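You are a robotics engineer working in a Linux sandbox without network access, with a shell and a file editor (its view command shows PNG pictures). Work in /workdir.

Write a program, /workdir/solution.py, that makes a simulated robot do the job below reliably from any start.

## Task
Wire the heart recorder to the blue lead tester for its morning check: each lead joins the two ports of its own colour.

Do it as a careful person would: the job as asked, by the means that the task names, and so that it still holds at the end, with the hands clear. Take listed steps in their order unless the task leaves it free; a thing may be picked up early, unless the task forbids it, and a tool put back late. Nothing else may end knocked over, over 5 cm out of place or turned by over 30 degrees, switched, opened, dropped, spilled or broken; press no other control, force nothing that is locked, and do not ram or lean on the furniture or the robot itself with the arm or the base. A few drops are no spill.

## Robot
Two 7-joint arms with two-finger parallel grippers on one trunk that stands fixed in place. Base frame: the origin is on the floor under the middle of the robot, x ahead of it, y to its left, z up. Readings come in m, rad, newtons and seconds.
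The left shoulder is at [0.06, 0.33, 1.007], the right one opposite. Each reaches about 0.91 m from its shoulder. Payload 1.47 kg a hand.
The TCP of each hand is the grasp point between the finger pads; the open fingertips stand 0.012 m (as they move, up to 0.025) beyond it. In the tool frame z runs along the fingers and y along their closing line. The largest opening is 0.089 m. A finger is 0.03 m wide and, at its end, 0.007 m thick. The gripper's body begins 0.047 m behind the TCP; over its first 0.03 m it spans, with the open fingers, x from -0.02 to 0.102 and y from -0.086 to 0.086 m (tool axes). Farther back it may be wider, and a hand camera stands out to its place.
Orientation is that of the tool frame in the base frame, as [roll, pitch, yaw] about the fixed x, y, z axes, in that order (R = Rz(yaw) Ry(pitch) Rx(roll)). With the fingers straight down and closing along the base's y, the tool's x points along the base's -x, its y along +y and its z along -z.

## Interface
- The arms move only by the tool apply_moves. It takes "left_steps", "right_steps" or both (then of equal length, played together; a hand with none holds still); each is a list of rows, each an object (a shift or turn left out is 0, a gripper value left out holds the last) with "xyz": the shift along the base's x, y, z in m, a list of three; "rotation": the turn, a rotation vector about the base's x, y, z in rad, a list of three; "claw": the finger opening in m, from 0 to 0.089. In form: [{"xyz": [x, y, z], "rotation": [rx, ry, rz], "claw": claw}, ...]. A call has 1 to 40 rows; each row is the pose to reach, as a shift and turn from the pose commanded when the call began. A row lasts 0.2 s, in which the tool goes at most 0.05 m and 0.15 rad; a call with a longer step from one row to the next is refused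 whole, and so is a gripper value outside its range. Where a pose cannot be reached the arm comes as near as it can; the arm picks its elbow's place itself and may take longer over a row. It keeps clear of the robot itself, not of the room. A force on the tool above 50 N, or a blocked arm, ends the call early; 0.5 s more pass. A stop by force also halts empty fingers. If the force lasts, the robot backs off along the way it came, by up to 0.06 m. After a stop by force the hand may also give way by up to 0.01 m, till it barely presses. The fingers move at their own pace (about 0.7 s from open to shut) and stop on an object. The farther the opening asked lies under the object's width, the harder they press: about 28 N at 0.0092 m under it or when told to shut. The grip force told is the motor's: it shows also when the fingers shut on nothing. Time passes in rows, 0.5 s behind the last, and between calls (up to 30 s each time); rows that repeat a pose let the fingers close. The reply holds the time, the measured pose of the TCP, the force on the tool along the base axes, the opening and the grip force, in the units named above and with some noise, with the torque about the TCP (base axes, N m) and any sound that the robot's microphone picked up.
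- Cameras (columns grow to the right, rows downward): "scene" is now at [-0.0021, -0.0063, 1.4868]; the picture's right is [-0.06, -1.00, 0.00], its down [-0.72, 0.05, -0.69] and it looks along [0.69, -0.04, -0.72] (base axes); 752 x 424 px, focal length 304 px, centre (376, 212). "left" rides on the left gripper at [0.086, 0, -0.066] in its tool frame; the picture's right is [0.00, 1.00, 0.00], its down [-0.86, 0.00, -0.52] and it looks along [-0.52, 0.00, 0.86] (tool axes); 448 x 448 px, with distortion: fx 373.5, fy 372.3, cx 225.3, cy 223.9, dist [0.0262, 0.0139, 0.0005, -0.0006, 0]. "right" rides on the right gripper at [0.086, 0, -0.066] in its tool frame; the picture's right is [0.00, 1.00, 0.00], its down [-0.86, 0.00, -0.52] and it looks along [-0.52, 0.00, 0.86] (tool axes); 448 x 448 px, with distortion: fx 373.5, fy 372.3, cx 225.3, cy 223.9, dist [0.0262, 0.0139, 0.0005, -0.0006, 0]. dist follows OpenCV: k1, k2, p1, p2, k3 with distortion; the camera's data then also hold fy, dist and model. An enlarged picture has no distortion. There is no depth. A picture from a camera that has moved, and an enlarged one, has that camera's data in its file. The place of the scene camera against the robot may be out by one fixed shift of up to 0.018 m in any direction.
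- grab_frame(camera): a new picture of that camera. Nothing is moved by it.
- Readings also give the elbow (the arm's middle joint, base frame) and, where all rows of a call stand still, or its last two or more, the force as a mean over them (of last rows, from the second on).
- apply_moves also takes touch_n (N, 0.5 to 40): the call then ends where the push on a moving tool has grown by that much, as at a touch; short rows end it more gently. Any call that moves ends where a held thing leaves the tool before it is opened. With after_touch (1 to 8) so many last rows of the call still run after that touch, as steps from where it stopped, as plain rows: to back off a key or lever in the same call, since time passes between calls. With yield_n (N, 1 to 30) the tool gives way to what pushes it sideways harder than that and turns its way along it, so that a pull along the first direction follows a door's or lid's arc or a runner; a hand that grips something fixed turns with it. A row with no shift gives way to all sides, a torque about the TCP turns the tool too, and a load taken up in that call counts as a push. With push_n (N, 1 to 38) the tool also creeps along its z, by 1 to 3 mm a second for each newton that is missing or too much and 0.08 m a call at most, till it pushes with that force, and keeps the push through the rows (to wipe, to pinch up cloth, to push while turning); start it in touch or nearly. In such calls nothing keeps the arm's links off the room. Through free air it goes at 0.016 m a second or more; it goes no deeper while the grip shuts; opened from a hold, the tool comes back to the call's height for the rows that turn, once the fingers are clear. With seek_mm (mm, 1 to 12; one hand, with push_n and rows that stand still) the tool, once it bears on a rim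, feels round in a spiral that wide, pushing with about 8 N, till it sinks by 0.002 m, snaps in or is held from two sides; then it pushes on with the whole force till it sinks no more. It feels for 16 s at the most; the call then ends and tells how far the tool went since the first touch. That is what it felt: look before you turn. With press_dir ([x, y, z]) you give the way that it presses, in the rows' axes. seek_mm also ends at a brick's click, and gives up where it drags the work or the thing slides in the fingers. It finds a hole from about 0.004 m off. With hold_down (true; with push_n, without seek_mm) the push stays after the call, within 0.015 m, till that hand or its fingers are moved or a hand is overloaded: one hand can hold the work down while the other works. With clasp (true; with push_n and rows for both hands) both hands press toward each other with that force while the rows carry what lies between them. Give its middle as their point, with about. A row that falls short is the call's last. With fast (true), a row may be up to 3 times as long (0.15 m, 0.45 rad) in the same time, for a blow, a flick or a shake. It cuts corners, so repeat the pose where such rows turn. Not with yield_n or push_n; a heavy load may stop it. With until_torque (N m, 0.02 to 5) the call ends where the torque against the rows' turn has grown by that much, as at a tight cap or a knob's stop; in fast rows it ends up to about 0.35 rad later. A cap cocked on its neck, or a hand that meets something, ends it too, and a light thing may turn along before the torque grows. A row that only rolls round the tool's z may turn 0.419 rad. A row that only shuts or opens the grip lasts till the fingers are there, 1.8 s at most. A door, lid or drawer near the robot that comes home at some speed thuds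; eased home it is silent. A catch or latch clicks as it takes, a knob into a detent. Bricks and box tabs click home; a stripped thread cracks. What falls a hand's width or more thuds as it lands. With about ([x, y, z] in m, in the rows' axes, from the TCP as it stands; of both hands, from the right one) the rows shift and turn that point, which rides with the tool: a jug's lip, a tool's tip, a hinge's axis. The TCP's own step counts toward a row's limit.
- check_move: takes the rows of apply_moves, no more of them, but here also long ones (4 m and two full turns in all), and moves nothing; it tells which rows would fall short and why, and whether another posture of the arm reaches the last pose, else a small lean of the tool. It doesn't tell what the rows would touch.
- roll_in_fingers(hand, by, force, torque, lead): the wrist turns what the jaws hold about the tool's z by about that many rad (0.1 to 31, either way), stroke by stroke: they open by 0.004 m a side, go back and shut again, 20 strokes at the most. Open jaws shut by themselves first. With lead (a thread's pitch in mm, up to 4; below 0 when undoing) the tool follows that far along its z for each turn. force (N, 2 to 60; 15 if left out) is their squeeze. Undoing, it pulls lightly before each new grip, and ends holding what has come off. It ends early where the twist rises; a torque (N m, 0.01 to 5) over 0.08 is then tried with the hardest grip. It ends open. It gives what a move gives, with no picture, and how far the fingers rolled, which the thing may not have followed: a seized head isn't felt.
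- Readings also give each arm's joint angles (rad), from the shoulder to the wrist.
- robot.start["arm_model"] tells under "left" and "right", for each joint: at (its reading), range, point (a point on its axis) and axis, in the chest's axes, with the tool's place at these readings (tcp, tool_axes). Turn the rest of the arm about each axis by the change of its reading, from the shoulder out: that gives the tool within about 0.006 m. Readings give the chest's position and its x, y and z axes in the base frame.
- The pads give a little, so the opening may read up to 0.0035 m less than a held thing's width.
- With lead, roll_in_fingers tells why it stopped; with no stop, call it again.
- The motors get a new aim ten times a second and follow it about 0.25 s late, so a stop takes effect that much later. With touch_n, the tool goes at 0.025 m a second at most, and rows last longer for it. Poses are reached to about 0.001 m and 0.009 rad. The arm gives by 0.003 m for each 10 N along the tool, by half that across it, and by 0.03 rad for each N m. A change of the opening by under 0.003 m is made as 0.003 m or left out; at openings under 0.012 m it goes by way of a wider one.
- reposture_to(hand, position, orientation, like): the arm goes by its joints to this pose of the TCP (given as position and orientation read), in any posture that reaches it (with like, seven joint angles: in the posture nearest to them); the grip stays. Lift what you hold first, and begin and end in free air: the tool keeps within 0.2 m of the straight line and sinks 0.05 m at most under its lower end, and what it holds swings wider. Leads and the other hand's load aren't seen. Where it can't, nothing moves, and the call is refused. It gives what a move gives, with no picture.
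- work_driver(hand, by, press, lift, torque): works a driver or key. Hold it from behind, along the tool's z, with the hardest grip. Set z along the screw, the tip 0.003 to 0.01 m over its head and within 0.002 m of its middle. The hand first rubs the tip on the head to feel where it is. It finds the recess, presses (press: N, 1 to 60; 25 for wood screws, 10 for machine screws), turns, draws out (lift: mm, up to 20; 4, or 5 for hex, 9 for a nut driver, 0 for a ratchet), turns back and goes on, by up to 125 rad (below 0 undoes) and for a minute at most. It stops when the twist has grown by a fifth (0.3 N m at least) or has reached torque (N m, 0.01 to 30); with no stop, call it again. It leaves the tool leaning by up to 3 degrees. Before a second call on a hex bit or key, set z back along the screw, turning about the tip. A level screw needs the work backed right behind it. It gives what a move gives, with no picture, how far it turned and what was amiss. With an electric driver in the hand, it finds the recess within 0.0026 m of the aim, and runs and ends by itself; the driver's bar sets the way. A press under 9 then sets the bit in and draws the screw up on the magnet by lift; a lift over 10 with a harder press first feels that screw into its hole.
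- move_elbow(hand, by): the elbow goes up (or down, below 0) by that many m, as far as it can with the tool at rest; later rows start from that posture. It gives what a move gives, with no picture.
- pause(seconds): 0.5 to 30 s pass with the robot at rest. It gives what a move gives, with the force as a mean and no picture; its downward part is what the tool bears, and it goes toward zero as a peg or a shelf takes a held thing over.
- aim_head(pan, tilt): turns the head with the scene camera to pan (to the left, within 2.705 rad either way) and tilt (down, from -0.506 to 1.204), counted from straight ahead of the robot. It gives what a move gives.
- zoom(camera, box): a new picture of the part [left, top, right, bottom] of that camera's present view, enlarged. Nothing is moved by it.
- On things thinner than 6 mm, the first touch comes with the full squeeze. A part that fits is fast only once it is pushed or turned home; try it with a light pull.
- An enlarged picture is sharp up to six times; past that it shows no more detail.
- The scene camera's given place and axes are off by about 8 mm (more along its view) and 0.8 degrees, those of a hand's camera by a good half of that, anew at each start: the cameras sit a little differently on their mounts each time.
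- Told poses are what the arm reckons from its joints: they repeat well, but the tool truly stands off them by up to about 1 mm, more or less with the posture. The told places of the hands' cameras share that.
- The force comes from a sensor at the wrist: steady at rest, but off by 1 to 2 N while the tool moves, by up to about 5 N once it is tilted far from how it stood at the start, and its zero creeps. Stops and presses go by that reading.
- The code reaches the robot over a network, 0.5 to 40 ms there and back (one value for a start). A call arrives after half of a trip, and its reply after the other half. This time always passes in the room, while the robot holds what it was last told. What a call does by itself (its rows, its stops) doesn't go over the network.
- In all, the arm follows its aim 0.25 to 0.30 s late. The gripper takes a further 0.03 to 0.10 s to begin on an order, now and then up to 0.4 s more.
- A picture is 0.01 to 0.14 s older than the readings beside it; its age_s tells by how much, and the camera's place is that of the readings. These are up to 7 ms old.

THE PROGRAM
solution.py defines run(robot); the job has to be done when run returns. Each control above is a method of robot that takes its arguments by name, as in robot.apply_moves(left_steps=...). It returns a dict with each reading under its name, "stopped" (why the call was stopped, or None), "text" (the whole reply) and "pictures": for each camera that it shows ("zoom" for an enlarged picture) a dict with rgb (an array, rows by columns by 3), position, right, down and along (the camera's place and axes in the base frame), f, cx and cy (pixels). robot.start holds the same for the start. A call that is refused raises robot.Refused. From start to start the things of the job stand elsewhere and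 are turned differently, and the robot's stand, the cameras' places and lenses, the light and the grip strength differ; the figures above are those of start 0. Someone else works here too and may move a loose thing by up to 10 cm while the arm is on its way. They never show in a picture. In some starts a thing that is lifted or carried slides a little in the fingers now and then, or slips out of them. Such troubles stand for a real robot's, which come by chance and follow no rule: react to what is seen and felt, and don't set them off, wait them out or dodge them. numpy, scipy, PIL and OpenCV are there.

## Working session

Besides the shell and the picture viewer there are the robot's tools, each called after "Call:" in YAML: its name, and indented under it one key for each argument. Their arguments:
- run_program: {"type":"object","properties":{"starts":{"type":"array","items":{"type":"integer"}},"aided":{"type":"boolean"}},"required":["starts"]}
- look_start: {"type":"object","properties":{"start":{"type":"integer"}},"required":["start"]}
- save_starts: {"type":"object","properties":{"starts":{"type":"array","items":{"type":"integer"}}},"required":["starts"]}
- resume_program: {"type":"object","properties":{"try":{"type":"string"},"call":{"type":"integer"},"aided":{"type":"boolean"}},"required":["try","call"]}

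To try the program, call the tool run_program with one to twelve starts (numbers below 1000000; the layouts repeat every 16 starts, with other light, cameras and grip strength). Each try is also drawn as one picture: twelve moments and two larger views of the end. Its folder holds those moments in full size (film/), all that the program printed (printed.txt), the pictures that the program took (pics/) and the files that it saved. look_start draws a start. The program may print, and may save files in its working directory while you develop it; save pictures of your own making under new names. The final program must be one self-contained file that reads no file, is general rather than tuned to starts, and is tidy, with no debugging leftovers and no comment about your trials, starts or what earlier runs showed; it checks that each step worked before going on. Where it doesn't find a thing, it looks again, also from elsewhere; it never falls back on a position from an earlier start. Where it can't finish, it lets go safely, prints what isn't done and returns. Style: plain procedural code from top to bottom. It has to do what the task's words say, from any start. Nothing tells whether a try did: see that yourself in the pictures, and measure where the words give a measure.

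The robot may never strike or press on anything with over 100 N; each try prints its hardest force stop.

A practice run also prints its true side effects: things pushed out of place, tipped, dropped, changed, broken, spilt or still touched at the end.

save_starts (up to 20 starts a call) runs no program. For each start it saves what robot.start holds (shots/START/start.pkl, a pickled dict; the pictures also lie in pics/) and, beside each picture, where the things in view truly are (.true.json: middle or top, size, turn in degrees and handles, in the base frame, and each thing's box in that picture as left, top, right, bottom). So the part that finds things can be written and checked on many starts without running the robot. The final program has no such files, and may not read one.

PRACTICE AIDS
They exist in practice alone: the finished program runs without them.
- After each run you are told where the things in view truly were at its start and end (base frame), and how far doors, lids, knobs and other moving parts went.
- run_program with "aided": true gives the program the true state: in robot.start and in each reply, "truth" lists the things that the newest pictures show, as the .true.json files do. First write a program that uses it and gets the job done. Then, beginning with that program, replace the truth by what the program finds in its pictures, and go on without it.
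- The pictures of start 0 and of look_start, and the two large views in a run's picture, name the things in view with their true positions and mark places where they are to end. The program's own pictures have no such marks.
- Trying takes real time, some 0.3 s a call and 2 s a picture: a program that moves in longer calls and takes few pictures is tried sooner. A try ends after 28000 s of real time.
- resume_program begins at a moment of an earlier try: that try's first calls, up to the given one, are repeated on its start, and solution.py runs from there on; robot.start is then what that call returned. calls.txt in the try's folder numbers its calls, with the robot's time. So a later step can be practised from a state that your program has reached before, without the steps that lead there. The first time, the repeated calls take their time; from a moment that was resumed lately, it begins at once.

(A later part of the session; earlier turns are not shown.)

```bash
cd /workdir && cat src/60_grasp*; cat dev/tail.py
```

```text
# ---------------------------------------------------------------- taking a plug up and laying it down

def distance_to(box, points):
    """How far these points stay from a box, coming from above."""
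    place, axes, low, high = box
    local = (points - place) @ axes
    return np.linalg.norm(np.maximum(np.maximum(low - local, 0) * [1, 1, 0], local - high), axis=1).min()


def clearance(job, points):
    return min(distance_to(box, points) for box in obstacles(job))


def tries_at(job, place, reach=0.012):
    """How often a go at this place, or at each of these, has come to nothing."""
    return sum(np.linalg.norm((place - tried)[..., :2], axis=-1) < reach for tried in job["tried"])


def plan_grasp(job, thing, twist, lean=LEAN):
    """A grasp of a plug or of a stretch of cable, with the hand turned by `twist` against it.

    The cost grows with all that is in the way; from 100 on, the hand doesn't fit.
    """
    heading = (thing["heading"] + twist + np.pi) % (2 * np.pi) - np.pi
    axis, beside, _ = level_axes(thing["heading"]).T
    ahead, left, _ = level_axes(heading).T
    radius, backwards = thing["radius"], np.cos(twist) < 0
    square = radius == PLUG_RADIUS and np.cos(twist) > 0.9
    pinch = np.r_[thing["middle"][:2], job["bench"]] - square * PINCH_BACK * axis
    position = pinch - leaning(heading, lean) @ FINGER_CORNER
    opening = 2 * (radius / abs(np.cos(twist)) + 2 * radius * abs(np.tan(twist)) + 0.0035)
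    room = clearance(job, position + hand_points(opening) @ leaning(heading, lean).T)
    ground = grid(pinch, steps(ahead, 0.007, 0.001), steps(left, opening / 2 + 0.008, 0.001))
    under_fingers = np.abs((ground - pinch) @ beside) > radius + 0.002
    clutter = np.maximum(clutter_at(thing["bench"], ground, thing["colour"])[under_fingers] - 0.3, 0).sum() / 8
    cost = (min(clutter, 8 + clutter / 4) + 5 * abs(np.sin(twist)) + 6 * (not square) + 14 * backwards + 2 * (lean != LEAN)
            + 150 * thing["span"] + 15 * min(tries_at(job, pinch), 3) + 300 * max(0, 0.012 - room) + 100 * (room < 0.003))
    return {"position": position, "heading": heading, "lean": lean, "opening": opening, "pinch": pinch, "radius": radius,
            "span": thing["span"], "backwards": backwards, "square": square, "clutter": clutter, "cost": cost}


def plug_grasps(job, plug, twists):
    return [plan_grasp(job, plug, twist) for twist in twists]


def cable_grasps(job, benches, plug):
    """Grasps on the cable behind a plug; those on a coarser map cost more."""
    grasps = []
    for bench in benches:
        for stretch in stretches_behind(job, bench, plug):
            for twists, lean in ((TWISTS, LEAN), (TWISTS + np.pi, LEAN), (TWISTS, LOW_LEAN)):
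                for grasp in (plan_grasp(job, stretch, twist, lean) for twist in twists):
                    grasps.append(dict(grasp, cost=grasp["cost"] + 4000 * bench["step"]))
    return grasps


def best_grasp(job, grasps):
    """The cheapest of these grasps that fits and is within the arm's reach, or None."""
    for grasp in sorted(grasps, key=lambda grasp: grasp["cost"])[:60]:
        if grasp["cost"] < 100 and can_sink_to(job, grasp["position"], grasp["heading"], grasp["lean"]):
            return grasp
    return None


def finger_reach(opening):
    """How far the fingers reach along the tool's z, less than when they hold a plug: they draw back as they open."""
    return -0.013 * (opening ** 2 - (2 * PLUG_RADIUS) ** 2) / WIDE_OPEN ** 2


def touch_down(job, depth):
    """Sink slowly till the fingers touch. Gives the height of their tips, or None if nothing was felt."""
    if nudge(job, -depth * UP, step=0.0015, touch_n=2.5):
        return None
    position, tool = tool_pose(job)
    return position[2] + tool[2] @ (FINGER_CORNER + [0, 0, finger_reach(held_width(job))])


def feel_bench(job, benches):
    """Touch a bare spot of the bench. All that the camera saw stands higher or lower by what this shows."""
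    spots = [(clutter_at(bench, grid(spot, steps([1, 0, 0], 0.012, 0.001), steps([0, 1, 0], 0.018, 0.001))).sum(), spot)
             for panel in job["panels"] for bench in benches
             for spot in grid(panel["middle"] - level_axes(panel["heading"])[:, 0] * 0.09, steps([1, 0, 0], 0.04, 0.01),
                              steps([0, 1, 0], 0.06, 0.01)).reshape(-1, 3)]
    places = [np.r_[spot[:2], job["bench"] + FINGER_DROP] for _, spot in sorted(spots, key=lambda entry: entry[0])[:100]]
    set_claw(job, 2 * PLUG_RADIUS)
    if not any(can_sink_to(job, place, 0) and travel(job, place + HOVER * UP, 0) for place in places):
        return False
    nudge(job, (0.02 - HOVER) * UP, touch_n=3)
    height = touch_down(job, 0.04)
    nudge(job, HOVER * UP)
    if height is None:
        return False
    rise = height - job["bench"]
    job["bench"] = height
    job["mount"][:3] += rise * UP @ benches[0]["view"]["axes"]
    for panel in job["panels"]:
        panel["middle"][2] += rise
    return True


def held_width(job):
    return job["reply"]["right_finger_gap"]


def take_hold(job, grasp):
    """Pinch a plug or a cable where it lies. Gives "firm" for a hold fit to plug with, "loose" for a lesser one, or None."""
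    axes = leaning(grasp["heading"], grasp["lean"])
    set_claw(job, grasp["opening"])
    if not travel(job, grasp["position"] + HOVER * UP, grasp["heading"], grasp["lean"]):
        return None
    if not glide(job, grasp["position"] + 0.018 * UP, axes, touch_n=4):
        return None
    glide(job, grasp["position"] + 0.016 * UP, axes, rest=1)
    height = touch_down(job, 0.022)
    if height is None or height > job["bench"] + 0.009:
        return None
    on_bench = height < job["bench"] + 0.002
    nudge(job, (finger_reach(grasp["opening"]) * axes[2, 2] + 0.0008) * UP)
    set_claw(job, 0)
    job["hang"] = tool_pose(job)[0][2] - height - PLUG_RADIUS
    if on_bench and grasp["radius"] == PLUG_RADIUS and held_width(job) > PLUG_WIDTHS[1]:
        on_bench = False
        set_claw(job, grasp["opening"])
        nudge(job, 0.0035 * UP)
        set_claw(job, 0)
    if held_width(job) < max(EMPTY_GAP, 2 * grasp["radius"] - 0.006):
        return None
    return "firm" if on_bench and grasp["square"] and holds_plug(job) else "loose"


def holds_plug(job):
    return PLUG_WIDTHS[0] < held_width(job) < PLUG_WIDTHS[1]


def let_go(job):
    """Open a little, draw the fingers out from under any cable and rise high enough to feel that none hangs on them."""
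    set_claw(job, max(held_width(job), 2 * PLUG_RADIUS) + 0.008)
    nudge(job, tool_pose(job)[1] @ [0.005, 0, -0.031], touch_n=TAUT)
    for _ in range(3):
        if rise(job):
            return
        set_claw(job, 0.008)
        nudge(job, -0.03 * UP, touch_n=TAUT)
        nudge(job, -0.05 * tool_pose(job)[1][:, 2], touch_n=TAUT)
    raise RuntimeError("a lead hangs on the hand")


def carry(job, position, heading):
    """Draw what is held out from under any cable, lift it clear of all in the way and take it to above a pose. Tells if it got there."""
    here, start, width = tool_pose(job)[0], hand_heading(job), held_width(job)
    body = np.vstack([hand_points(2 * PLUG_RADIUS), steps([1, 0, 0], 0.045, 0.005) @ leaning(0) - FINGER_DROP * UP @ leaning(0)])
    for height in job["bench"] + np.array([0.085, 0.10, SAFE_HEIGHT]):
        path = [np.r_[(here + part * (position - here))[:2], height] + body @ leaning(start + part * (heading - start)).T
                for part in np.linspace(0, 1, 9)]
        if clearance(job, np.vstack(path)) > 0.012:
            break
    if here[2] < job["bench"] + FINGER_DROP + 0.01:
        nudge(job, 0.002 * UP - 0.016 * level_axes(start)[:, 0], touch_n=TAUT)
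    return (nudge(job, (height - tool_pose(job)[0][2]) * UP, step=0.01, touch_n=TAUT) and held_width(job) > width / 2
            and haul(job, np.r_[position[:2], height], heading) and held_width(job) > width / 2)


def spot_costs(job, benches, plug, spots, heading):
    """How bad each spot is for this plug to lie on: among cables, with its own cable over another plug, or tried before."""
    axis, beside, _ = level_axes(heading).T
    ground = spots[:, None] + grid(-PINCH_BACK * axis, steps(axis, 0.02, 0.002), steps(beside, 0.02, 0.002)).reshape(-1, 3)
    costs = 30 * np.min([clutter_at(bench, ground, plug["colour"]).mean(1) for bench in benches], axis=0)
    trail = spots[:, None] + steps(axis, 0.07, 0.01) - 0.04 * axis
    for other in job["plugs"]:
        if other["colour"] != plug["colour"]:
            costs += 3 * np.clip(2 - np.linalg.norm(trail - other["middle"], axis=-1).min(1) / 0.015, 0, 1)
    return costs + 2 * tries_at(job, spots - PINCH_BACK * axis, 0.02)


def lay_choices(job, benches, plug, grasp):
    """Where to lay the held end of a lead, the best first: on a bare spot, a little outward of its port.

    Gives each as the plug's spot and heading, and as the hand's place and heading.
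    """
    panel = panel_for(job, plug)
    side, (ahead, left, _) = outward(job, panel), level_axes(panel["heading"]).T
    origin = np.r_[panel["middle"][:2], job["bench"] + PLUG_RADIUS]
    goal = max(side * (plug["middle"] - origin) @ left + 0.02, side * (port_place(panel, plug["colour"]) - origin) @ left + 0.045)
    spots = grid(origin - 0.11 * ahead + 0.03 * side * left, steps(ahead, 0.045, 0.0075), steps(left, 0.11, 0.01)).reshape(-1, 3)
    detours = 15 * np.abs(side * (spots - origin) @ left - goal) + 5 * np.abs((spots - plug["middle"]) @ ahead)
    choices = []
    for turn, awkward in ((40, 0), (65, 0), (90, 0), (15, 2), (105, 2), (120, 4)):
        heading = panel["heading"] + side * np.radians(turn)
        hand = heading - side * np.pi * grasp["backwards"]
        pinches = spots - min(grasp["span"], 0.09) * level_axes(heading)[:, 0] - PLUG_RADIUS * UP
        strain = np.maximum(np.linalg.norm(pinches - lead_root(job, plug["colour"]), axis=1) + grasp["span"] - SLACK_SPAN, 0)
        costs = spot_costs(job, benches, plug, spots, heading) + detours + 80 * strain + awkward + 0.5 * abs(hand - grasp["heading"])
        for cost, spot, pinch, place in zip(costs, spots, pinches, pinches - leaning(hand) @ FINGER_CORNER):
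            if spot[0] > job["edge"] + 0.035 and pinch[0] > job["edge"] + 0.02:
                choices.append((cost, spot, heading, place, hand))
    return [choice[1:] for choice in sorted(choices, key=lambda choice: choice[0])]


def lay_down(job, benches, plug, grasp):
    """Lay the held end of a lead where the hand gets to now, and can take its plug squarely afterwards."""
    out_of_reach = []
    for spot, heading, position, hand in lay_choices(job, benches, plug, grasp):
        if any(way == heading and np.linalg.norm(place - spot) < 0.018 for place, way in out_of_reach):
            continue
        later = np.r_[spot[:2], job["bench"] + FINGER_DROP] - BODY_AHEAD * level_axes(heading)[:, 0]
        if all(clearance(job, place + hand_points(0.02) @ leaning(way).T) > 0.015 for place, way in ((position, hand), (later, heading))):
            if can_sink_to(job, position, hand) and can_sink_to(job, later, heading):
                carry(job, position, hand)
                break
            out_of_reach.append((spot, heading))
    put_down(job)


def put_down(job):
    """Sink till what is held or the fingers rest on something, and let go."""
    here, tool = tool_pose(job)
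    place = off_wall(job, np.r_[here[:2], job["bench"] + FINGER_DROP], tool)
    if held_width(job) > EMPTY_GAP and place is not None:
        if glide(job, place + 0.015 * UP, tool, step=0.004, touch_n=4):
            touch_down(job, 0.016)
        nudge(job, 0.001 * UP)
    let_go(job)


# ---- development logging
import pickle as _pk, time as _tm, traceback as _tb
_LOG=open('log.txt','w'); _VIEWS=[]; _D=[0]; _N=[0]
def _f(v):
    if isinstance(v,dict): return '{'+', '.join('%s:%s'%(k,_f(x)) for k,x in v.items() if k in('colour','middle','heading','score','cost','clutter','opening','backwards','lean','radius','pinch','name','position'))+'}'
    if isinstance(v,np.ndarray): return str(np.round(v,4).tolist()) if v.size<8 else 'arr'
    if isinstance(v,(float,np.floating)): return '%.4f'%v
    if isinstance(v,(list,tuple)): return '['+', '.join(_f(x) for x in v)+']'
    return str(v)
def _w(*a):
    print('  '*_D[0]+' '.join(map(str,a)),file=_LOG); _LOG.flush()
def _wrap(name,args=True):
    fn=globals()[name]
    def g(job,*a,**k):
        _w('>',name,*[_f(x) for x in a if args],'#%d t=%.1f'%(_N[0],job['reply']['time_s'])); _D[0]+=1
        try: r=fn(job,*a,**k)
        finally: _D[0]-=1
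        _w('<',name,_f(r) if name!='survey' else len(r))
        if name in('find_panels','feel_bench'): _w('  state',_f(job['mount']*1000),_f(job['bench']),_f(job.get('panels',[])))
        if name=='take_hold': _w('  hang',_f(job.get('hang')),'gap',held_width(job))
        if name=='take_hold': _w('  joints',np.round(job['reply']['right_joint angles'],2).tolist())
        if name=='plug_in': _w('  aim',_f(job['aim']*1000),'joints',np.round(job['reply']['right_joint angles'],2).tolist())
        if name=='press': _w('  pin',np.round(pin_place(job,a[0],a[1])*1000,1).tolist(),'F',np.round((felt_force(job)-job['zero force'])@level_axes(a[0]['heading']),1).tolist())
        return r
    globals()[name]=g
def _wrap1(name):
    fn=globals()[name]
    def g(job,*a,**k):
        r=fn(job,*a,**k); _w('=',name,_f(r),*([_f(a[1])] if name in('refit_panel','track_panel') else []),*(['d=%.4f'%(r-job['bench'])] if name=='touch_down' and r else [])); return r
    globals()[name]=g
for _n in ('find_panels','survey','feel_bench','see_to_plug','draw_into_view','draw_out','lay_down','face_port','find_hole','push_home','plug_in','put_down','let_go'): _wrap(_n,False)
for _n in ('look_closely','take_hold','carry'): _wrap(_n)
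for _n in ('loose_plugs','touch_down','refit_panel','next_plug','front_edge'): _wrap1(_n)
_press=press
def press(job,panel,colour,force,limit):
    job['_trace']=(panel,colour,[])
    r=_press(job,panel,colour,force,limit); tr=job.pop('_trace')[2]
    _w('press %.1f lim %.1f ->'%(force,limit*1000),np.round(pin_place(job,panel,colour)*1000,1).tolist(),' '.join(tr)); return r
_twist=twist
def twist(job,panel,colour,force):
    _twist(job,panel,colour,force); _w('twist ->',np.round(pin_place(job,panel,colour)*1000,1).tolist(),np.round((felt_force(job)-job['zero force'])@level_axes(panel['heading']),1).tolist(),held_width(job),job['snapped'])
_regrip=regrip
def regrip(job,panel,shift):
    _regrip(job,panel,shift); _w('regrip',_f(shift),held_width(job),np.round((felt_force(job)-job['zero force'])@level_axes(panel['heading']),1).tolist())
_sits=sits_in_port
def sits_in_port(job,views,panel,colour):
    r=_sits(job,views,panel,colour)
    if not r: _w('!! NOT IN PORT',panel['name'],colour)
    return r
_haul=haul
def haul(job,position,heading):
    job['_h']=[]; f=felt_force(job); r=_haul(job,position,heading); h=job.pop('_h')
    _w('haul' if r else '!! HAUL stopped',_f(position),_f(heading),'F0',np.round(f,1).tolist(),*h); return r
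_rise=rise
def rise(job):
    job['_h']=[]; f=felt_force(job); r=_rise(job); h=job.pop('_h')
    _w('rise' if r else '!! RISE stopped','F0',np.round(f,1).tolist(),*h); return r
_tuck=tuck_elbow
def tuck_elbow(job,*a):
    n=_N[0]; j=joint_angles(job); _tuck(job,*a)
    if _N[0]-n>1: _w('!! big tuck #%d'%n,_N[0]-n,_f(a[0]),j.round(2).tolist(),joint_angles(job).round(2).tolist())
_off=off_wall
def off_wall(job,*a):
    r=_off(job,*a)
    if r is None or not np.allclose(r,a[0]): _w('!! detour #%d'%_N[0],_f(a[0]),_f(r))
    return r
_glide=glide
def glide(job,*a,**k):
    r=_glide(job,*a,**k)
    if '_h' in job:
        j=np.array(job['reply']['right_joint angles']); b=_bp(job,*a)
        job['_h'].append('| %s ho%.3f dj%.2f F%s'%('' if r else 'STOP',arm_places(job,j)[3],np.abs(b-j).max() if b is not None else -1,np.round(felt_force(job),1).tolist()))
    return r
_nudge=nudge
def nudge(job,*a,**k):
    r=_nudge(job,*a,**k)
    if '_trace' in job:
        p,c,t=job['_trace']; t.append('%.1f:%.1f,%.1f,%.1f'%(pin_place(job,p,c)[0]*1000,*((felt_force(job)-job['zero force'])@level_axes(p['heading']))))
    return r
_track=track_panel
def track_panel(job,views,panel):
    b=panel['middle'].copy(); r=_track(job,views,panel)
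    if r: _w('!! TRACK moved',_f(b),_f(panel))
    return r
_bp=best_posture
_hop=hop
def hop(job,*a):
    n=_N[0]; r=_hop(job,*a)
    if _N[0]-n>1: _w('!! high hop',_N[0]-n,r,_f(a[0]))
    return r
class _R:
    def __init__(s,rb): s.rb=rb; s.start=rb.start; s.Refused=rb.Refused
    def __getattr__(s,n):
        fn=getattr(s.rb,n)
        def g(**k):
            _N[0]+=1
            try: r=fn(**k)
            except s.rb.Refused as e: _w('!! REFUSED',n,e); raise
            if n in('grab_frame','zoom'):
                _VIEWS.append((_N[0],{k2:v for k2,v in list(r['pictures'].values())[0].items() if k2!='rgb'},r.get('truth'),{k2:_JOB[0].get(k2) for k2 in()} )); _w('pic',_N[0])
                if r.get('truth'): _w('  TRUTH',[(t['name'],t['centre'],t.get('yaw'),t.get('tilt')) for t in r['truth'] if 'plug' in t['name'] or 'tester' in t['name'] or 'recorder' in t['name']])
            else:
                if 'right bound' in _JOB[0]:
                    ro=arm_places(_JOB[0],np.array(r['right_joint angles']))[3]
                    if ro<-0.035: _w('!! #%d ROOM %.3f'%(_N[0],ro),n,np.round(r['right_joint angles'],2).tolist())
                ex=[l for l in r['text'].split('\n') if any(w in l for w in('leant','out of reach','sound','heard','slid','left the','thud','click'))]
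                if ex or (r['stopped'] and 'as was asked' not in r['stopped']): _w('!! #%d'%_N[0],n,r['right_position'],r['right_force'],r['right_finger_gap'],r['stopped'],ex)
            return r
        return g
_JOB=[{}]; _T0=_tm.time()
_wl=wire_leads
def wire_leads(job):
    _JOB[0]=job
    try: return _wl(job)
    finally:
        _pk.dump({k:v for k,v in job.items() if k not in('robot','reply')},open('job.pkl','wb'))
        _w('END t=%.1f calls=%d real=%.0f cpu=%.0f'%(job['reply']['time_s'],_N[0],_tm.time()-_T0,_tm.process_time()))
_run=run
def run(robot):
    try: _run(_R(robot))
    except Exception: _w(_tb.format_exc()); raise
```

```bash
cd /workdir && cat src/70_insert* src/80_run*
```

```text
# ---------------------------------------------------------------- plugging in

def port_axes(job, panel):
    """Columns: into the port, to the left and up, as the hand has them when it is rolled about the pin."""
    return level_axes(panel["heading"]) @ Rotation.from_euler("x", job["roll"]).as_matrix()


def pin_place(job, panel, colour):
    """The tip of the held pin from the middle of a port, in those axes."""
    tcp = (tool_pose(job)[0] - port_place(panel, colour)) @ port_axes(job, panel)
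    return tcp + [BODY_AHEAD + PIN_TIP, 0, -job["hang"]]


def pose_for_pin(job, panel, colour, pin):
    axes = port_axes(job, panel)
    return port_place(panel, colour) + axes @ (np.array(pin) - [BODY_AHEAD + PIN_TIP, 0, -job["hang"]]), axes @ leaning(0)


def move_pin(job, panel, colour, pin, **options):
    return glide(job, *pose_for_pin(job, panel, colour, pin), **options)


def before_port(job, distance):
    """A place of the pin on the way to its port. A rolled hand comes in from the free side."""
    return -distance, -0.7 * distance * job["roll"], 0


def room_beside(job, panel, position, axes):
    """How far the hand stays from the other device at this pose."""
    other = next(other for other in job["panels"] if other is not panel)
    return distance_to(device_box(other), position + hand_points(2 * PLUG_RADIUS) @ axes.T)


def roll_for(job, panel, colour):
    """How far the hand has to roll about the pin, away from the other device, to pass that on the way to this port."""
    for roll in -outward(job, panel) * np.radians([0, 10, 20, 30, 38]):
        rolled = dict(job, roll=roll)
        pins = (before_port(rolled, 0.04), (-0.012, 0, 0), (0.002, 0, -0.009))
        if min(room_beside(job, panel, *pose_for_pin(rolled, panel, colour, pin)) for pin in pins) > 0.015:
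            break
    return roll


def push_felt(job, panel):
    return (job["zero force"] - felt_force(job)) @ level_axes(panel["heading"])[:, 0]


def shift_for(job, panel, force, most=4):
    """The shift that brings the pin's push up to `most` N nearer to this force, and frees it of side loads."""
    axes = port_axes(job, panel)
    aside = (felt_force(job) - job["zero force"]) @ axes[:, 1:]
    return axes @ np.linalg.solve(STIFFNESS, np.r_[np.clip(force - push_felt(job, panel), -most, most), 0.7 * aside])


def press(job, panel, colour, force, limit):
    """Creep on till the pin pushes with this force, passes a depth or snaps home. Gives the depth reached."""
    for _ in range(10):
        if push_felt(job, panel) > force - 0.8 or pin_place(job, panel, colour)[0] > limit or job["snapped"] or not holds_plug(job):
            break
        nudge(job, shift_for(job, panel, force + 0.5), rest=2)
    return pin_place(job, panel, colour)[0]


def ease_off(job, panel):
    nudge(job, shift_for(job, panel, 0, most=30), step=0.003, rest=2)


def can_twist(job, panel, colour, turn):
    """Whether the hand has room for this turn about the pin. One to the right swings the elbow toward the wall."""
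    port, (position, tool) = port_place(panel, colour), tool_pose(job)
    about_pin = Rotation.from_rotvec(turn * level_axes(panel["heading"])[:, 0]).as_matrix()
    pose = port + about_pin @ (position - port), about_pin @ tool
    return (abs(job["roll"] + turn) < MOST_ROLL and room_beside(job, panel, *pose) > 0.002
            and (turn < 0 or follow(job, joint_angles(job), *pose) is not None))


def twist(job, panel, colour, force):
    """Twist the plug to and fro about its pin, pushing it on all the while, or pulling with a force below zero."""
    right = next((turn for turn in np.linspace(TWIST, 0, 10) if can_twist(job, panel, colour, turn)), 0)
    left = next((turn for turn in np.linspace(TWIST + (TWIST - right) / 3, 0, 10) if can_twist(job, panel, colour, -turn)), 0)
    ahead, shift = level_axes(panel["heading"])[:, 0], shift_for(job, panel, force)
    parts = np.minimum(np.arange(1, 41) / 38, 1)
    turns = np.where(parts < 0.5, right, left) * np.sin(2 * np.pi * parts) * np.minimum(1, 4 * np.sin(np.pi * parts))
    rows = [{"xyz": (min(1, 8 * part) * shift + 0.0012 * part * np.sign(force) * ahead).tolist(), "rotation": (turn * ahead).tolist()}
            for part, turn in zip(parts, turns)]
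    play(job, rows, about=(port_place(panel, colour) - tool_pose(job)[0]).tolist())


def work_in(job, panel, colour, force, limit, twists):
    """Push the pin on, twisting it where it sticks, till it passes a depth or snaps home. Gives the depth reached."""
    press(job, panel, colour, force, limit)
    for _ in range(twists):
        if job["snapped"] or pin_place(job, panel, colour)[0] > limit or not holds_plug(job):
            break
        twist(job, panel, colour, force)
    return pin_place(job, panel, colour)[0]


def face_port(job, panel, colour):
    """Bring the held plug in front of its port, and see exactly where that is. Tells if all is ready."""
    for _ in range(3):
        job["roll"] = roll_for(job, panel, colour)
        if not carry(job, pose_for_pin(job, panel, colour, before_port(job, 0.05))[0], panel["heading"]):
            return False
        view = take_view(job)
        if not track_panel(job, [view], panel) and colour in refit_panel(job, [view], panel, colour):
            break
    else:
        return False
    if job["roll"] and not tow(job, tool_pose(job)[0], port_axes(job, panel) @ leaning(0), felt_force(job)):
        return False
    if not move_pin(job, panel, colour, before_port(job, 0.03), step=0.005, touch_n=4):
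        return False
    nudge(job, (0, 0, 0), rest=2)
    job["zero force"] = felt_force(job)
    return holds_plug(job) and colour in refit_panel(job, [take_view(job)], panel, colour)


def find_hole(job, panel, colour):
    """Feel the face beside the hole, then try spots till the pin sinks in at once. Gives the face's depth, or None.

    A pin that creeps deeper from spot to spot is only giving way in the fingers.
    """
    beside = 0.0055 * outward(job, panel)
    if not move_pin(job, panel, colour, (-0.012, beside, 0), step=0.004, touch_n=3):
        return None
    if move_pin(job, panel, colour, (0.005, beside, 0), step=0.0015, touch_n=2.5):
        return None
    face = press(job, panel, colour, 3.5, 0.006)
    spots = [np.array([left, up + left % 0.003 / 2]) for left in np.arange(-2, 3) * 0.0015 for up in np.arange(-5, 6) * 0.0015]
    spots.sort(key=lambda spot: np.linalg.norm(spot / [1, 2.2]))
    deepest = face
    for spot in spots[:13]:
        nudge(job, -0.0045 * level_axes(panel["heading"])[:, 0])
        move_pin(job, panel, colour, np.r_[face - 0.003, job["aim"] + spot], rest=1)
        move_pin(job, panel, colour, np.r_[face + 0.001, job["aim"] + spot], step=0.002, rest=2)
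        depth = press(job, panel, colour, 4, face + 0.003)
        if depth > deepest + 0.0014:
            return face
        deepest = max(deepest, depth)
        if deepest > face + 0.0014 or not holds_plug(job):
            break
    return None


def regrip(job, panel, shift):
    """Leave the plug in its port and take it again, shifted: ahead, to the left and up."""
    ease_off(job, panel)
    set_claw(job, 2 * PLUG_RADIUS + 0.007)
    nudge(job, port_axes(job, panel) @ shift, rest=2)
    job["zero force"] = felt_force(job)
    nudge(job, (0, 0, 0), claw=0)
    nudge(job, (0, 0, 0), rest=2)


def push_home(job, panel, colour):
    """Work a plug that its port already holds on till it snaps home. Tells if it did.

    For that the hand takes it deeper and farther back, clear of the face. Where that isn't enough,
    it tries a lighter push, in case the device gave way, and then a harder one. A last twist seats it fully.
    """
    shift = [min(0.002 - pin_place(job, panel, colour)[0], -0.004), 0, -0.009]
    for force in (PUSH, PUSH - 3, PUSH + 2):
        if not job["snapped"] and holds_plug(job):
            regrip(job, panel, shift)
            work_in(job, panel, colour, force, pin_place(job, panel, colour)[0] + 0.011, 7)
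            shift = [-0.003, 0, 0]
    if job["snapped"] and holds_plug(job):
        twist(job, panel, colour, PUSH - 2)
    return job["snapped"]


def draw_out(job, panel, colour):
    """Draw a plug that won't go home out again, no harder than it was pushed. Tells if it came out."""
    regrip(job, panel, [0, 0, 0])
    free = pin_place(job, panel, colour)[0] - 0.02
    for _ in range(24):
        if pin_place(job, panel, colour)[0] < free or not holds_plug(job):
            break
        if push_felt(job, panel) > 1.5 - PUSH:
            nudge(job, shift_for(job, panel, -PUSH), rest=2)
        else:
            twist(job, panel, colour, -PUSH)
    return holds_plug(job) and pin_place(job, panel, colour)[0] < free


def plug_in(job, panel, colour):
    """Put the held plug into its port and let go. Where it doesn't go home, back off with it at first. Tells if it is in."""
    if not face_port(job, panel, colour):
        return False
    job["snapped"] = False
    face = find_hole(job, panel, colour)
    hole = pin_place(job, panel, colour)[1:]
    if (face is None or work_in(job, panel, colour, PUSH, face + 0.006, 3) < face + 0.0045
            or np.linalg.norm(pin_place(job, panel, colour)[1:] - hole) > 0.0035):
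        nudge(job, -0.016 * level_axes(panel["heading"])[:, 0], step=0.004)
        move_pin(job, panel, colour, before_port(job, 0.03), touch_n=TAUT)
        return False
    if push_home(job, panel, colour):
        job["aim"] += np.clip(hole - job["aim"], -0.002, 0.002) / 3
    elif tries_at(job, port_place(panel, colour)) < 2 and draw_out(job, panel, colour):
        nudge(job, port_axes(job, panel) @ before_port(job, 0.02), touch_n=TAUT)
        return False
    panel["plugged"][colour] = job["snapped"]
    ease_off(job, panel)
    let_go(job)
    return True


# ---------------------------------------------------------------- the job

def end_name(job, plug):
    return plug["colour"], panel_for(job, plug)["name"]


def hindrance(job, plug, other):
    """How much harder the other plug is to take once this one is in its port, with its cable hanging inward from there."""
    panel = panel_for(job, plug)
    if other["colour"] == plug["colour"] or panel_for(job, other) is not panel:
        return 0
    before = min(grasp["cost"] for grasp in plug_grasps(job, other, SQUARE_TWISTS))
    panel["plugged"][plug["colour"]] = True
    after = min(grasp["cost"] for grasp in plug_grasps(job, other, SQUARE_TWISTS))
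    del panel["plugged"][plug["colour"]]
    beyond = outward(job, panel) * (other["middle"] - port_place(panel, plug["colour"]))[1]
    return min(after - before, 20) + 10 * np.clip((0.06 - beyond) / 0.04, 0, 1)


def next_plug(job):
    """The plug to see to next, and whether it is only to be laid somewhere better.

    One device is wired before the other, since moving one end of a lead shifts its loose end, and inner ports before
    outer ones. Those plugs go first that can't be taken squarely where they lie, might fall off the bench, hinder the
    others least, lie clear of cables and gave no trouble before.
    """
    choices = []
    for plug in job["plugs"]:
        panel, grasp = panel_for(job, plug), best_grasp(job, plug_grasps(job, plug, SQUARE_TWISTS))
        port, side = port_place(panel, plug["colour"]), outward(job, panel)
        cost = 3 * job["goes"].count(end_name(job, plug)) + 6 * tries_at(job, plug["middle"]) + 15 * tries_at(job, port)
        cost += 40 * max(0, 0.45 - plug["score"]) - 40 * (panel is job["device"]) - 20 * plug["middle"][0]
        cost += 40 * side * (port - panel["middle"])[1] - 15 * np.clip((job["edge"] + 0.04 - plug["middle"][0]) / 0.02, 0, 1)
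        cost -= 25 * abs(roll_for(job, panel, plug["colour"]))
        if grasp is None:
            choices.append((cost - 15, plug, False))
            continue
        harms = [hindrance(job, plug, other) for other in job["plugs"]]
        cost += min(grasp["clutter"], 10) / 2 + sum(harms)
        other = job["plugs"][np.argmax(harms)]
        if max(harms) > 6 and side * (port_place(panel, other["colour"]) - port)[1] > 0 and job["goes"].count(end_name(job, other)) < 3:
            choices.append((cost, other, True))
        else:
            choices.append((cost + sum(harms), plug, False))
    return min(choices, key=lambda choice: choice[0])[1:]


def handle(job, benches, plug, grasps, aside):
    """Take an end of a lead by the best of these grasps. Plug it in if the hold is firm, or else lay it somewhere better."""
    grasp = best_grasp(job, grasps)
    if grasp is None:
        job["tried"].append(plug["middle"])
        return
    panel, hold = panel_for(job, plug), take_hold(job, grasp)
    if hold == "firm" and not aside:
        if plug_in(job, panel, plug["colour"]):
            return
        job["tried"].append(port_place(panel, plug["colour"]))
    job["tried"].append(grasp["pinch"])
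    if hold is None:
        let_go(job)
    else:
        lay_down(job, benches, plug, grasp)


def see_to_plug(job, benches, seen, aside):
    """One go at a plug: look at it closely and take it by its body, or else by its cable."""
    job["device"] = panel_for(job, seen)
    job["goes"].append(end_name(job, seen))
    plug = look_closely(job, seen)
    if plug is not None:
        grasps = plug_grasps(job, plug, np.r_[TWISTS, TWISTS + np.pi])
        grasps += cable_grasps(job, [plug["bench"]] + benches, plug)
        handle(job, benches, plug, grasps, aside)
    elif tries_at(job, seen["middle"]) % 2:
        handle(job, benches, seen, cable_grasps(job, benches, seen), aside)
    if plug is None:
        job["tried"].append(seen["middle"])


def draw_into_view(job, benches, colour):
    """Take a lead whose plug doesn't show by the farthest stretch of its cable, and draw that into the open."""
    stretches, root = [stretch for bench in benches for stretch in find_stretches(bench, colour)], lead_root(job, colour)
    if stretches:
        end = max(stretches, key=lambda stretch: np.linalg.norm(stretch["middle"] - root))
        heading = end["heading"] + np.pi * ((end["middle"] - root) @ level_axes(end["heading"])[:, 0] < 0)
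        plug = dict(end, middle=end["middle"] + 0.03 * level_axes(heading)[:, 0], heading=heading)
        handle(job, benches, plug, cable_grasps(job, benches, plug), True)


def wire_leads(job):
    """Look, see to one plug and look again, till every port shows its plug."""
    for turn in range(40):
        benches = survey(job, NEAR_STATIONS)
        views = [bench["view"] for bench in benches]
        for panel in job["panels"] if len(views) == len(NEAR_STATIONS) else []:
            panel["plugged"] = {colour: home for colour, home in panel["plugged"].items() if sits_in_port(job, views, panel, colour)}
        colours = [colour for colour in COLOURS if open_panels(job, colour)]
        if not colours:
            return
        job["plugs"] = loose_plugs(job, benches)
        if len(job["plugs"]) < sum(len(open_panels(job, colour)) for colour in colours):
            benches += survey(job, FAR_STATIONS)
            job["plugs"] = loose_plugs(job, benches)
        if job["plugs"]:
            see_to_plug(job, benches, *next_plug(job))
        else:
            draw_into_view(job, benches, colours[turn % len(colours)])


def report(job):
    left_over = [f"the {colour} lead isn't {'snapped home ' * (colour in panel['plugged'])}in the {panel['name']}"
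                 for panel in job["panels"] for colour in COLOURS if not panel["plugged"].get(colour)]
    print("Not done: " + "; ".join(left_over) + "." if left_over else "Done: each lead joins the two ports of its colour.")


def run(robot):
    job = {"robot": robot, "reply": robot.start, "right bound": -0.40, "mount": np.zeros(6), "bench": USUAL_BENCH,
           "hang": FINGER_DROP - PLUG_RADIUS, "aim": np.zeros(2), "plugs": [], "tried": [], "goes": [], "device": None, "snapped": False}
    ready_arms(job)
    if not (find_panels(job) or find_panels(job)):
        print("Not done: the two rows of ports weren't found, and no lead is plugged in.")
        return
    benches = survey(job, NEAR_STATIONS)
    if not feel_bench(job, benches):
        print("Not done: the bench wasn't felt where it was seen, and no lead is plugged in.")
        return
    job["edge"] = front_edge(job, benches)
    try:
        wire_leads(job)
    except (robot.Refused, RuntimeError) as trouble:
        print(f"Stopped early: {trouble}.")
        set_claw(job, held_width(job) + 0.01)
    report(job)
```

Call:
run_program:
  starts: [52,55,40,41,42,43]

```text
start 52: the program ran to its end; ended at 3159 s after 1453 calls; force stops 0; side effects: none; picture: runs/035_start52/film.png
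truly, at the start (base frame, m): green lead middle [0.561, -0.173, 0.742]; green plug middle [0.55, 0.023, 0.746], turned 9.0 degrees; green plug middle [0.572, -0.368, 0.746], turned 10.0 degrees; white lead middle [0.565, 0.006, 0.742]; white plug middle [0.534, 0.2, 0.746], turned 12.0 degrees; white plug middle [0.582, -0.189, 0.746], turned 13.0 degrees; red lead middle [0.656, -0.162, 0.743]; red plug middle [0.629, 0.031, 0.746], turned 12.0 degrees; red plug middle [0.663, -0.357, 0.746], turned 14.0 degrees; black lead middle [0.619, -0.027, 0.743]; black plug middle [0.59, 0.159, 0.746], turned 16.0 degrees; black plug middle [0.634, -0.216, 0.746], turned -5.0 degrees; round tape measure middle [0.6, 0.23, 0.749], turned -90.0 degrees; rounds card middle [0.645, 0.329, 0.797], turned -180.0 degrees; thick memo pad middle [0.695, 0.223, 0.748], turned -87.0 degrees; small ward tablet middle [0.645, 0.405, 0.802], turned -180.0 degrees
truly, at the end (base frame, m): green lead middle [0.561, -0.173, 0.742]; green plug middle [0.55, 0.023, 0.746], turned 9.0 degrees; green plug middle [0.572, -0.368, 0.746], turned 10.0 degrees; white lead middle [0.565, 0.006, 0.742]; white plug middle [0.534, 0.2, 0.746], turned 12.0 degrees; white plug middle [0.582, -0.189, 0.746], turned 13.0 degrees; red lead middle [0.656, -0.162, 0.743]; red plug middle [0.629, 0.031, 0.746], turned 12.0 degrees; red plug middle [0.663, -0.357, 0.746], turned 14.0 degrees; black lead middle [0.619, -0.027, 0.743]; black plug middle [0.59, 0.159, 0.746], turned 16.0 degrees; black plug middle [0.634, -0.216, 0.746], turned -5.0 degrees; lead tester middle [0.815, -0.231, 0.782], turned -114.0 degrees; heart recorder middle [0.801, 0.007, 0.783], turned -89.0 degrees; small ward tablet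 middle [0.645, 0.405, 0.802], turned -180.0 degrees
Not done: the red lead isn't in the recorder; the green lead isn't in the recorder; the black lead isn't in the recorder; the white lead isn't in the recorder; the red lead isn't in the tester; the green lead isn't in the tester; the black lead isn't in the tester; the white lead isn't in the tester.

start 55: the program ran to its end; ended at 1446 s after 712 calls; force stops 0; side effects: none; picture: runs/035_start55/film.png
truly, at the start (base frame, m): green lead middle [0.536, -0.26, 0.742]; green plug middle [0.534, -0.064, 0.746], turned 6.0 degrees; green plug middle [0.538, -0.456, 0.746], turned 7.0 degrees; white lead middle [0.669, -0.251, 0.742]; white plug middle [0.682, -0.057, 0.746], turned 2.0 degrees; white plug middle [0.656, -0.445, 0.746], turned 3.0 degrees; red lead middle [0.618, -0.155, 0.742]; red plug middle [0.618, 0.041, 0.746], turned 6.0 degrees; red plug middle [0.617, -0.351, 0.746], turned 6.0 degrees; black lead middle [0.652, -0.181, 0.744]; black plug middle [0.648, 0.013, 0.746], turned -1.0 degrees; black plug middle [0.661, -0.375, 0.746], turned -175.0 degrees; round tape measure middle [0.6, 0.13, 0.749], turned -90.0 degrees; rounds card middle [0.645, 0.228, 0.797], turned 180.0 degrees; thick memo pad middle [0.695, 0.123, 0.748], turned -87.0 degrees; small ward tablet middle [0.645, 0.305, 0.802], turned 180.0 degrees
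truly, at the end (base frame, m): green lead middle [0.615, -0.235, 0.764]; green plug middle [0.704, -0.102, 0.782], turned -86.0 degrees; green plug middle [0.685, -0.361, 0.782], turned 97.0 degrees; white lead middle [0.626, -0.163, 0.76]; white plug middle [0.702, -0.018, 0.782], turned -85.0 degrees; white plug middle [0.684, -0.277, 0.782], turned 92.0 degrees; red lead middle [0.624, -0.199, 0.757]; red plug middle [0.705, -0.144, 0.782], turned -85.0 degrees; red plug middle [0.685, -0.319, 0.782], turned -96.0 degrees; black lead middle [0.609, -0.172, 0.759]; black plug middle [0.703, -0.06, 0.782], turned 90.0 degrees; black plug middle [0.684, -0.236, 0.782], turned -91.0 degrees; lead tester middle [0.767, -0.298, 0.783], turned -90.0 degrees; orange clipboard pen flap middle [0.588, 0.51, 0.793], turned to 90.0 degrees (shut 0.0, open 91.0)
truly, parts that move: orange clipboard pen flap turns from 0 (shut) to 91 (open) degrees: 90 at the start, 90 to 90 on the way, 90 at the end
Done: each lead joins the two ports of its colour.

start 40: the program ran to its end; ended at 1164 s after 577 calls; force stops 0; side effects: none; picture: runs/035_start40/film.png
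truly, at the start (base frame, m): green lead middle [0.571, -0.368, 0.742]; green plug middle [0.559, -0.173, 0.746], turned 28.0 degrees; green plug middle [0.598, -0.566, 0.746], turned 4.0 degrees; white lead middle [0.615, -0.253, 0.742]; white plug middle [0.624, -0.059, 0.746], turned 5.0 degrees; white plug middle [0.608, -0.449, 0.746], turned 2.0 degrees; red lead middle [0.639, -0.24, 0.743]; red plug middle [0.589, -0.049, 0.746], turned -167.0 degrees; red plug middle [0.668, -0.433, 0.746], turned 9.0 degrees; black lead middle [0.705, -0.347, 0.742]; black plug middle [0.709, -0.151, 0.746], turned 4.0 degrees; black plug middle [0.7, -0.543, 0.746], turned 5.0 degrees; round tape measure middle [0.65, 0.03, 0.749], turned -90.0 degrees; rounds card middle [0.695, 0.129, 0.797], turned -180.0 degrees; small ward tablet middle [0.695, 0.205, 0.802], turned -180.0 degrees; desk file holder middle [0.695, 0.17, 0.76], turned -90.0 degrees
truly, at the end (base frame, m): green lead middle [0.654, -0.352, 0.764]; green plug middle [0.742, -0.208, 0.782], turned -83.0 degrees; green plug middle [0.731, -0.486, 0.782], turned 98.0 degrees; white lead middle [0.654, -0.271, 0.765]; white plug middle [0.734, -0.124, 0.782], turned -82.0 degrees; white plug middle [0.734, -0.402, 0.782], turned 116.0 degrees; red lead middle [0.651, -0.333, 0.76]; red plug middle [0.745, -0.25, 0.782], turned -83.0 degrees; red plug middle [0.732, -0.445, 0.782], turned 95.0 degrees; black lead middle [0.647, -0.265, 0.761]; black plug middle [0.738, -0.166, 0.782], turned -80.0 degrees; black plug middle [0.735, -0.361, 0.782], turned 96.0 degrees; lead tester middle [0.815, -0.427, 0.783], turned -92.0 degrees
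truly, parts that move: orange clipboard pen flap turns from 0 (shut) to 91 (open) degrees: 90 at the start, 90 to 90 on the way, 90 at the end
Done: each lead joins the two ports of its colour.

start 41: the program ran to its end; ended at 2192 s after 1176 calls; force stops 0; side effects: none; picture: runs/035_start41/film.png
truly, at the start (base frame, m): green lead middle [0.606, -0.367, 0.742]; green plug middle [0.588, -0.172, 0.746], turned 11.0 degrees; green plug middle [0.624, -0.563, 0.746], turned 11.0 degrees; white lead middle [0.628, -0.238, 0.742]; white plug middle [0.626, -0.043, 0.746], turned 6.0 degrees; white plug middle [0.63, -0.435, 0.746], turned 6.0 degrees; red lead middle [0.707, -0.375, 0.755]; red plug middle [0.686, -0.19, 0.746], turned -162.0 degrees; red plug middle [0.689, -0.564, 0.746], turned -10.0 degrees; black lead middle [0.699, -0.292, 0.742]; black plug middle [0.701, -0.097, 0.746], turned 5.0 degrees; black plug middle [0.699, -0.487, 0.746], turned 6.0 degrees; round tape measure middle [0.65, 0.03, 0.749], turned -90.0 degrees; rounds card middle [0.695, 0.129, 0.797], turned -180.0 degrees; small ward tablet middle [0.695, 0.205, 0.802], turned -180.0 degrees; desk file holder middle [0.695, 0.17, 0.76], turned -90.0 degrees
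truly, at the end (base frame, m): green lead middle [0.651, -0.336, 0.759]; green plug middle [0.734, -0.21, 0.782], turned -66.0 degrees; white lead middle [0.652, -0.257, 0.76]; white plug middle [0.73, -0.127, 0.782], turned -84.0 degrees; red lead middle [0.631, -0.353, 0.767]; red plug middle [0.737, -0.252, 0.782], turned -87.0 degrees; black lead middle [0.646, -0.263, 0.76]; black plug middle [0.732, -0.168, 0.782], turned -86.0 degrees; round tape measure middle [0.65, 0.03, 0.749], turned -90.0 degrees; thick memo pad middle [0.745, 0.023, 0.748], turned -87.0 degrees; rounds card middle [0.695, 0.129, 0.797], turned -180.0 degrees; heart recorder middle [0.865, -0.182, 0.783], turned -87.0 degrees; desk file holder middle [0.695, 0.17, 0.76], turned -90.0 degrees; small ward tablet middle [0.695, 0.205, 0.802], turned -180.0 degrees; lead tester middle [0.8, -0.418, 0.783], turned -90.0 degrees; orange clipboard pen flap middle [0.637, 0.41, 0.793], turned to 90.0 degrees (shut 0.0, open 91.0)
truly, parts that move: orange clipboard pen flap turns from 0 (shut) to 91 (open) degrees: 90 at the start, 90 to 90 on the way, 90 at the end
Done: each lead joins the two ports of its colour.

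start 42: the program ran to its end; ended at 1262 s after 631 calls; force stops 0; side effects: none; picture: runs/035_start42/film.png
truly, at the start (base frame, m): green lead middle [0.534, -0.2, 0.742]; green plug middle [0.527, -0.004, 0.746], turned 8.0 degrees; green plug middle [0.541, -0.396, 0.746], turned 8.0 degrees; white lead middle [0.583, -0.188, 0.742]; white plug middle [0.577, 0.008, 0.746], turned 8.0 degrees; white plug middle [0.59, -0.384, 0.746], turned 8.0 degrees; red lead middle [0.628, -0.261, 0.742]; red plug middle [0.611, -0.066, 0.746], turned 11.0 degrees; red plug middle [0.644, -0.456, 0.746], turned 11.0 degrees; black lead middle [0.671, -0.176, 0.742]; black plug middle [0.685, 0.02, 0.746], turned 2.0 degrees; black plug middle [0.657, -0.371, 0.746], turned 2.0 degrees; round tape measure middle [0.6, 0.13, 0.749], turned -90.0 degrees; rounds card middle [0.645, 0.228, 0.797], turned 180.0 degrees
truly, at the end (base frame, m): green lead middle [0.631, -0.25, 0.765]; green plug middle [0.717, -0.106, 0.782], turned 93.0 degrees; green plug middle [0.706, -0.376, 0.782], turned 100.0 degrees; white lead middle [0.626, -0.167, 0.764]; white plug middle [0.705, -0.022, 0.782], turned -74.0 degrees; white plug middle [0.703, -0.292, 0.782], turned 123.0 degrees; red lead middle [0.624, -0.234, 0.761]; red plug middle [0.722, -0.147, 0.782], turned -80.0 degrees; red plug middle [0.704, -0.334, 0.782], turned 107.0 degrees; black lead middle [0.613, -0.161, 0.759]; black plug middle [0.711, -0.064, 0.782], turned 92.0 degrees; black plug middle [0.701, -0.25, 0.782], turned 94.0 degrees; lead tester middle [0.785, -0.31, 0.782], turned -88.0 degrees; orange clipboard pen flap middle [0.588, 0.51, 0.793], turned to 90.0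 degrees (shut 0.0, open 91.0)
truly, parts that move: orange clipboard pen flap turns from 0 (shut) to 91 (open) degrees: 90 at the start, 90 to 90 on the way, 90 at the end
Done: each lead joins the two ports of its colour.

start 43: the program ran to its end; ended at 1108 s after 541 calls; force stops 0; side effects: none; picture: runs/035_start43/film.png
truly, at the start (base frame, m): green lead middle [0.542, -0.287, 0.742]; green plug middle [0.537, -0.091, 0.746], turned 7.0 degrees; green plug middle [0.547, -0.483, 0.746], turned 7.0 degrees; white lead middle [0.583, -0.284, 0.742]; white plug middle [0.576, -0.089, 0.746], turned 8.0 degrees; white plug middle [0.59, -0.48, 0.746], turned 8.0 degrees; red lead middle [0.641, -0.296, 0.743]; red plug middle [0.642, -0.104, 0.746], turned 6.0 degrees; red plug middle [0.636, -0.491, 0.746], turned 15.0 degrees; black lead middle [0.655, -0.214, 0.743]; black plug middle [0.644, -0.022, 0.746], turned 11.0 degrees; black plug middle [0.659, -0.408, 0.746], turned -12.0 degrees; round tape measure middle [0.6, 0.08, 0.749], turned -90.0 degrees; rounds card middle [0.645, 0.179, 0.797], turned -180.0 degrees; small ward tablet middle [0.645, 0.255, 0.802], turned -180.0 degrees; thick memo pad middle [0.695, 0.073, 0.748], turned -87.0 degrees
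truly, at the end (base frame, m): green lead middle [0.63, -0.283, 0.764]; green plug middle [0.72, -0.162, 0.782], turned -75.0 degrees; green plug middle [0.714, -0.412, 0.782], turned -111.0 degrees; white lead middle [0.633, -0.21, 0.764]; white plug middle [0.709, -0.079, 0.782], turned -74.0 degrees; white plug middle [0.735, -0.33, 0.782], turned -153.0 degrees; red lead middle [0.64, -0.273, 0.761]; red plug middle [0.726, -0.204, 0.782], turned 69.0 degrees; red plug middle [0.724, -0.371, 0.782], turned 114.0 degrees; black lead middle [0.641, -0.202, 0.76]; black plug middle [0.714, -0.12, 0.782], turned -76.0 degrees; black plug middle [0.745, -0.29, 0.782], turned 77.0 degrees; lead tester middle [0.809, -0.372, 0.783], turned -105.0 degrees; orange clipboard pen flap middle [0.587, 0.46, 0.793], turned to 90.0 degrees (shut 0.0, open 91.0)
truly, parts that move: orange clipboard pen flap turns from 0 (shut) to 91 (open) degrees: 90 at the start, 90 to 90 on the way, 90 at the end
Done: each lead joins the two ports of its colour.
```

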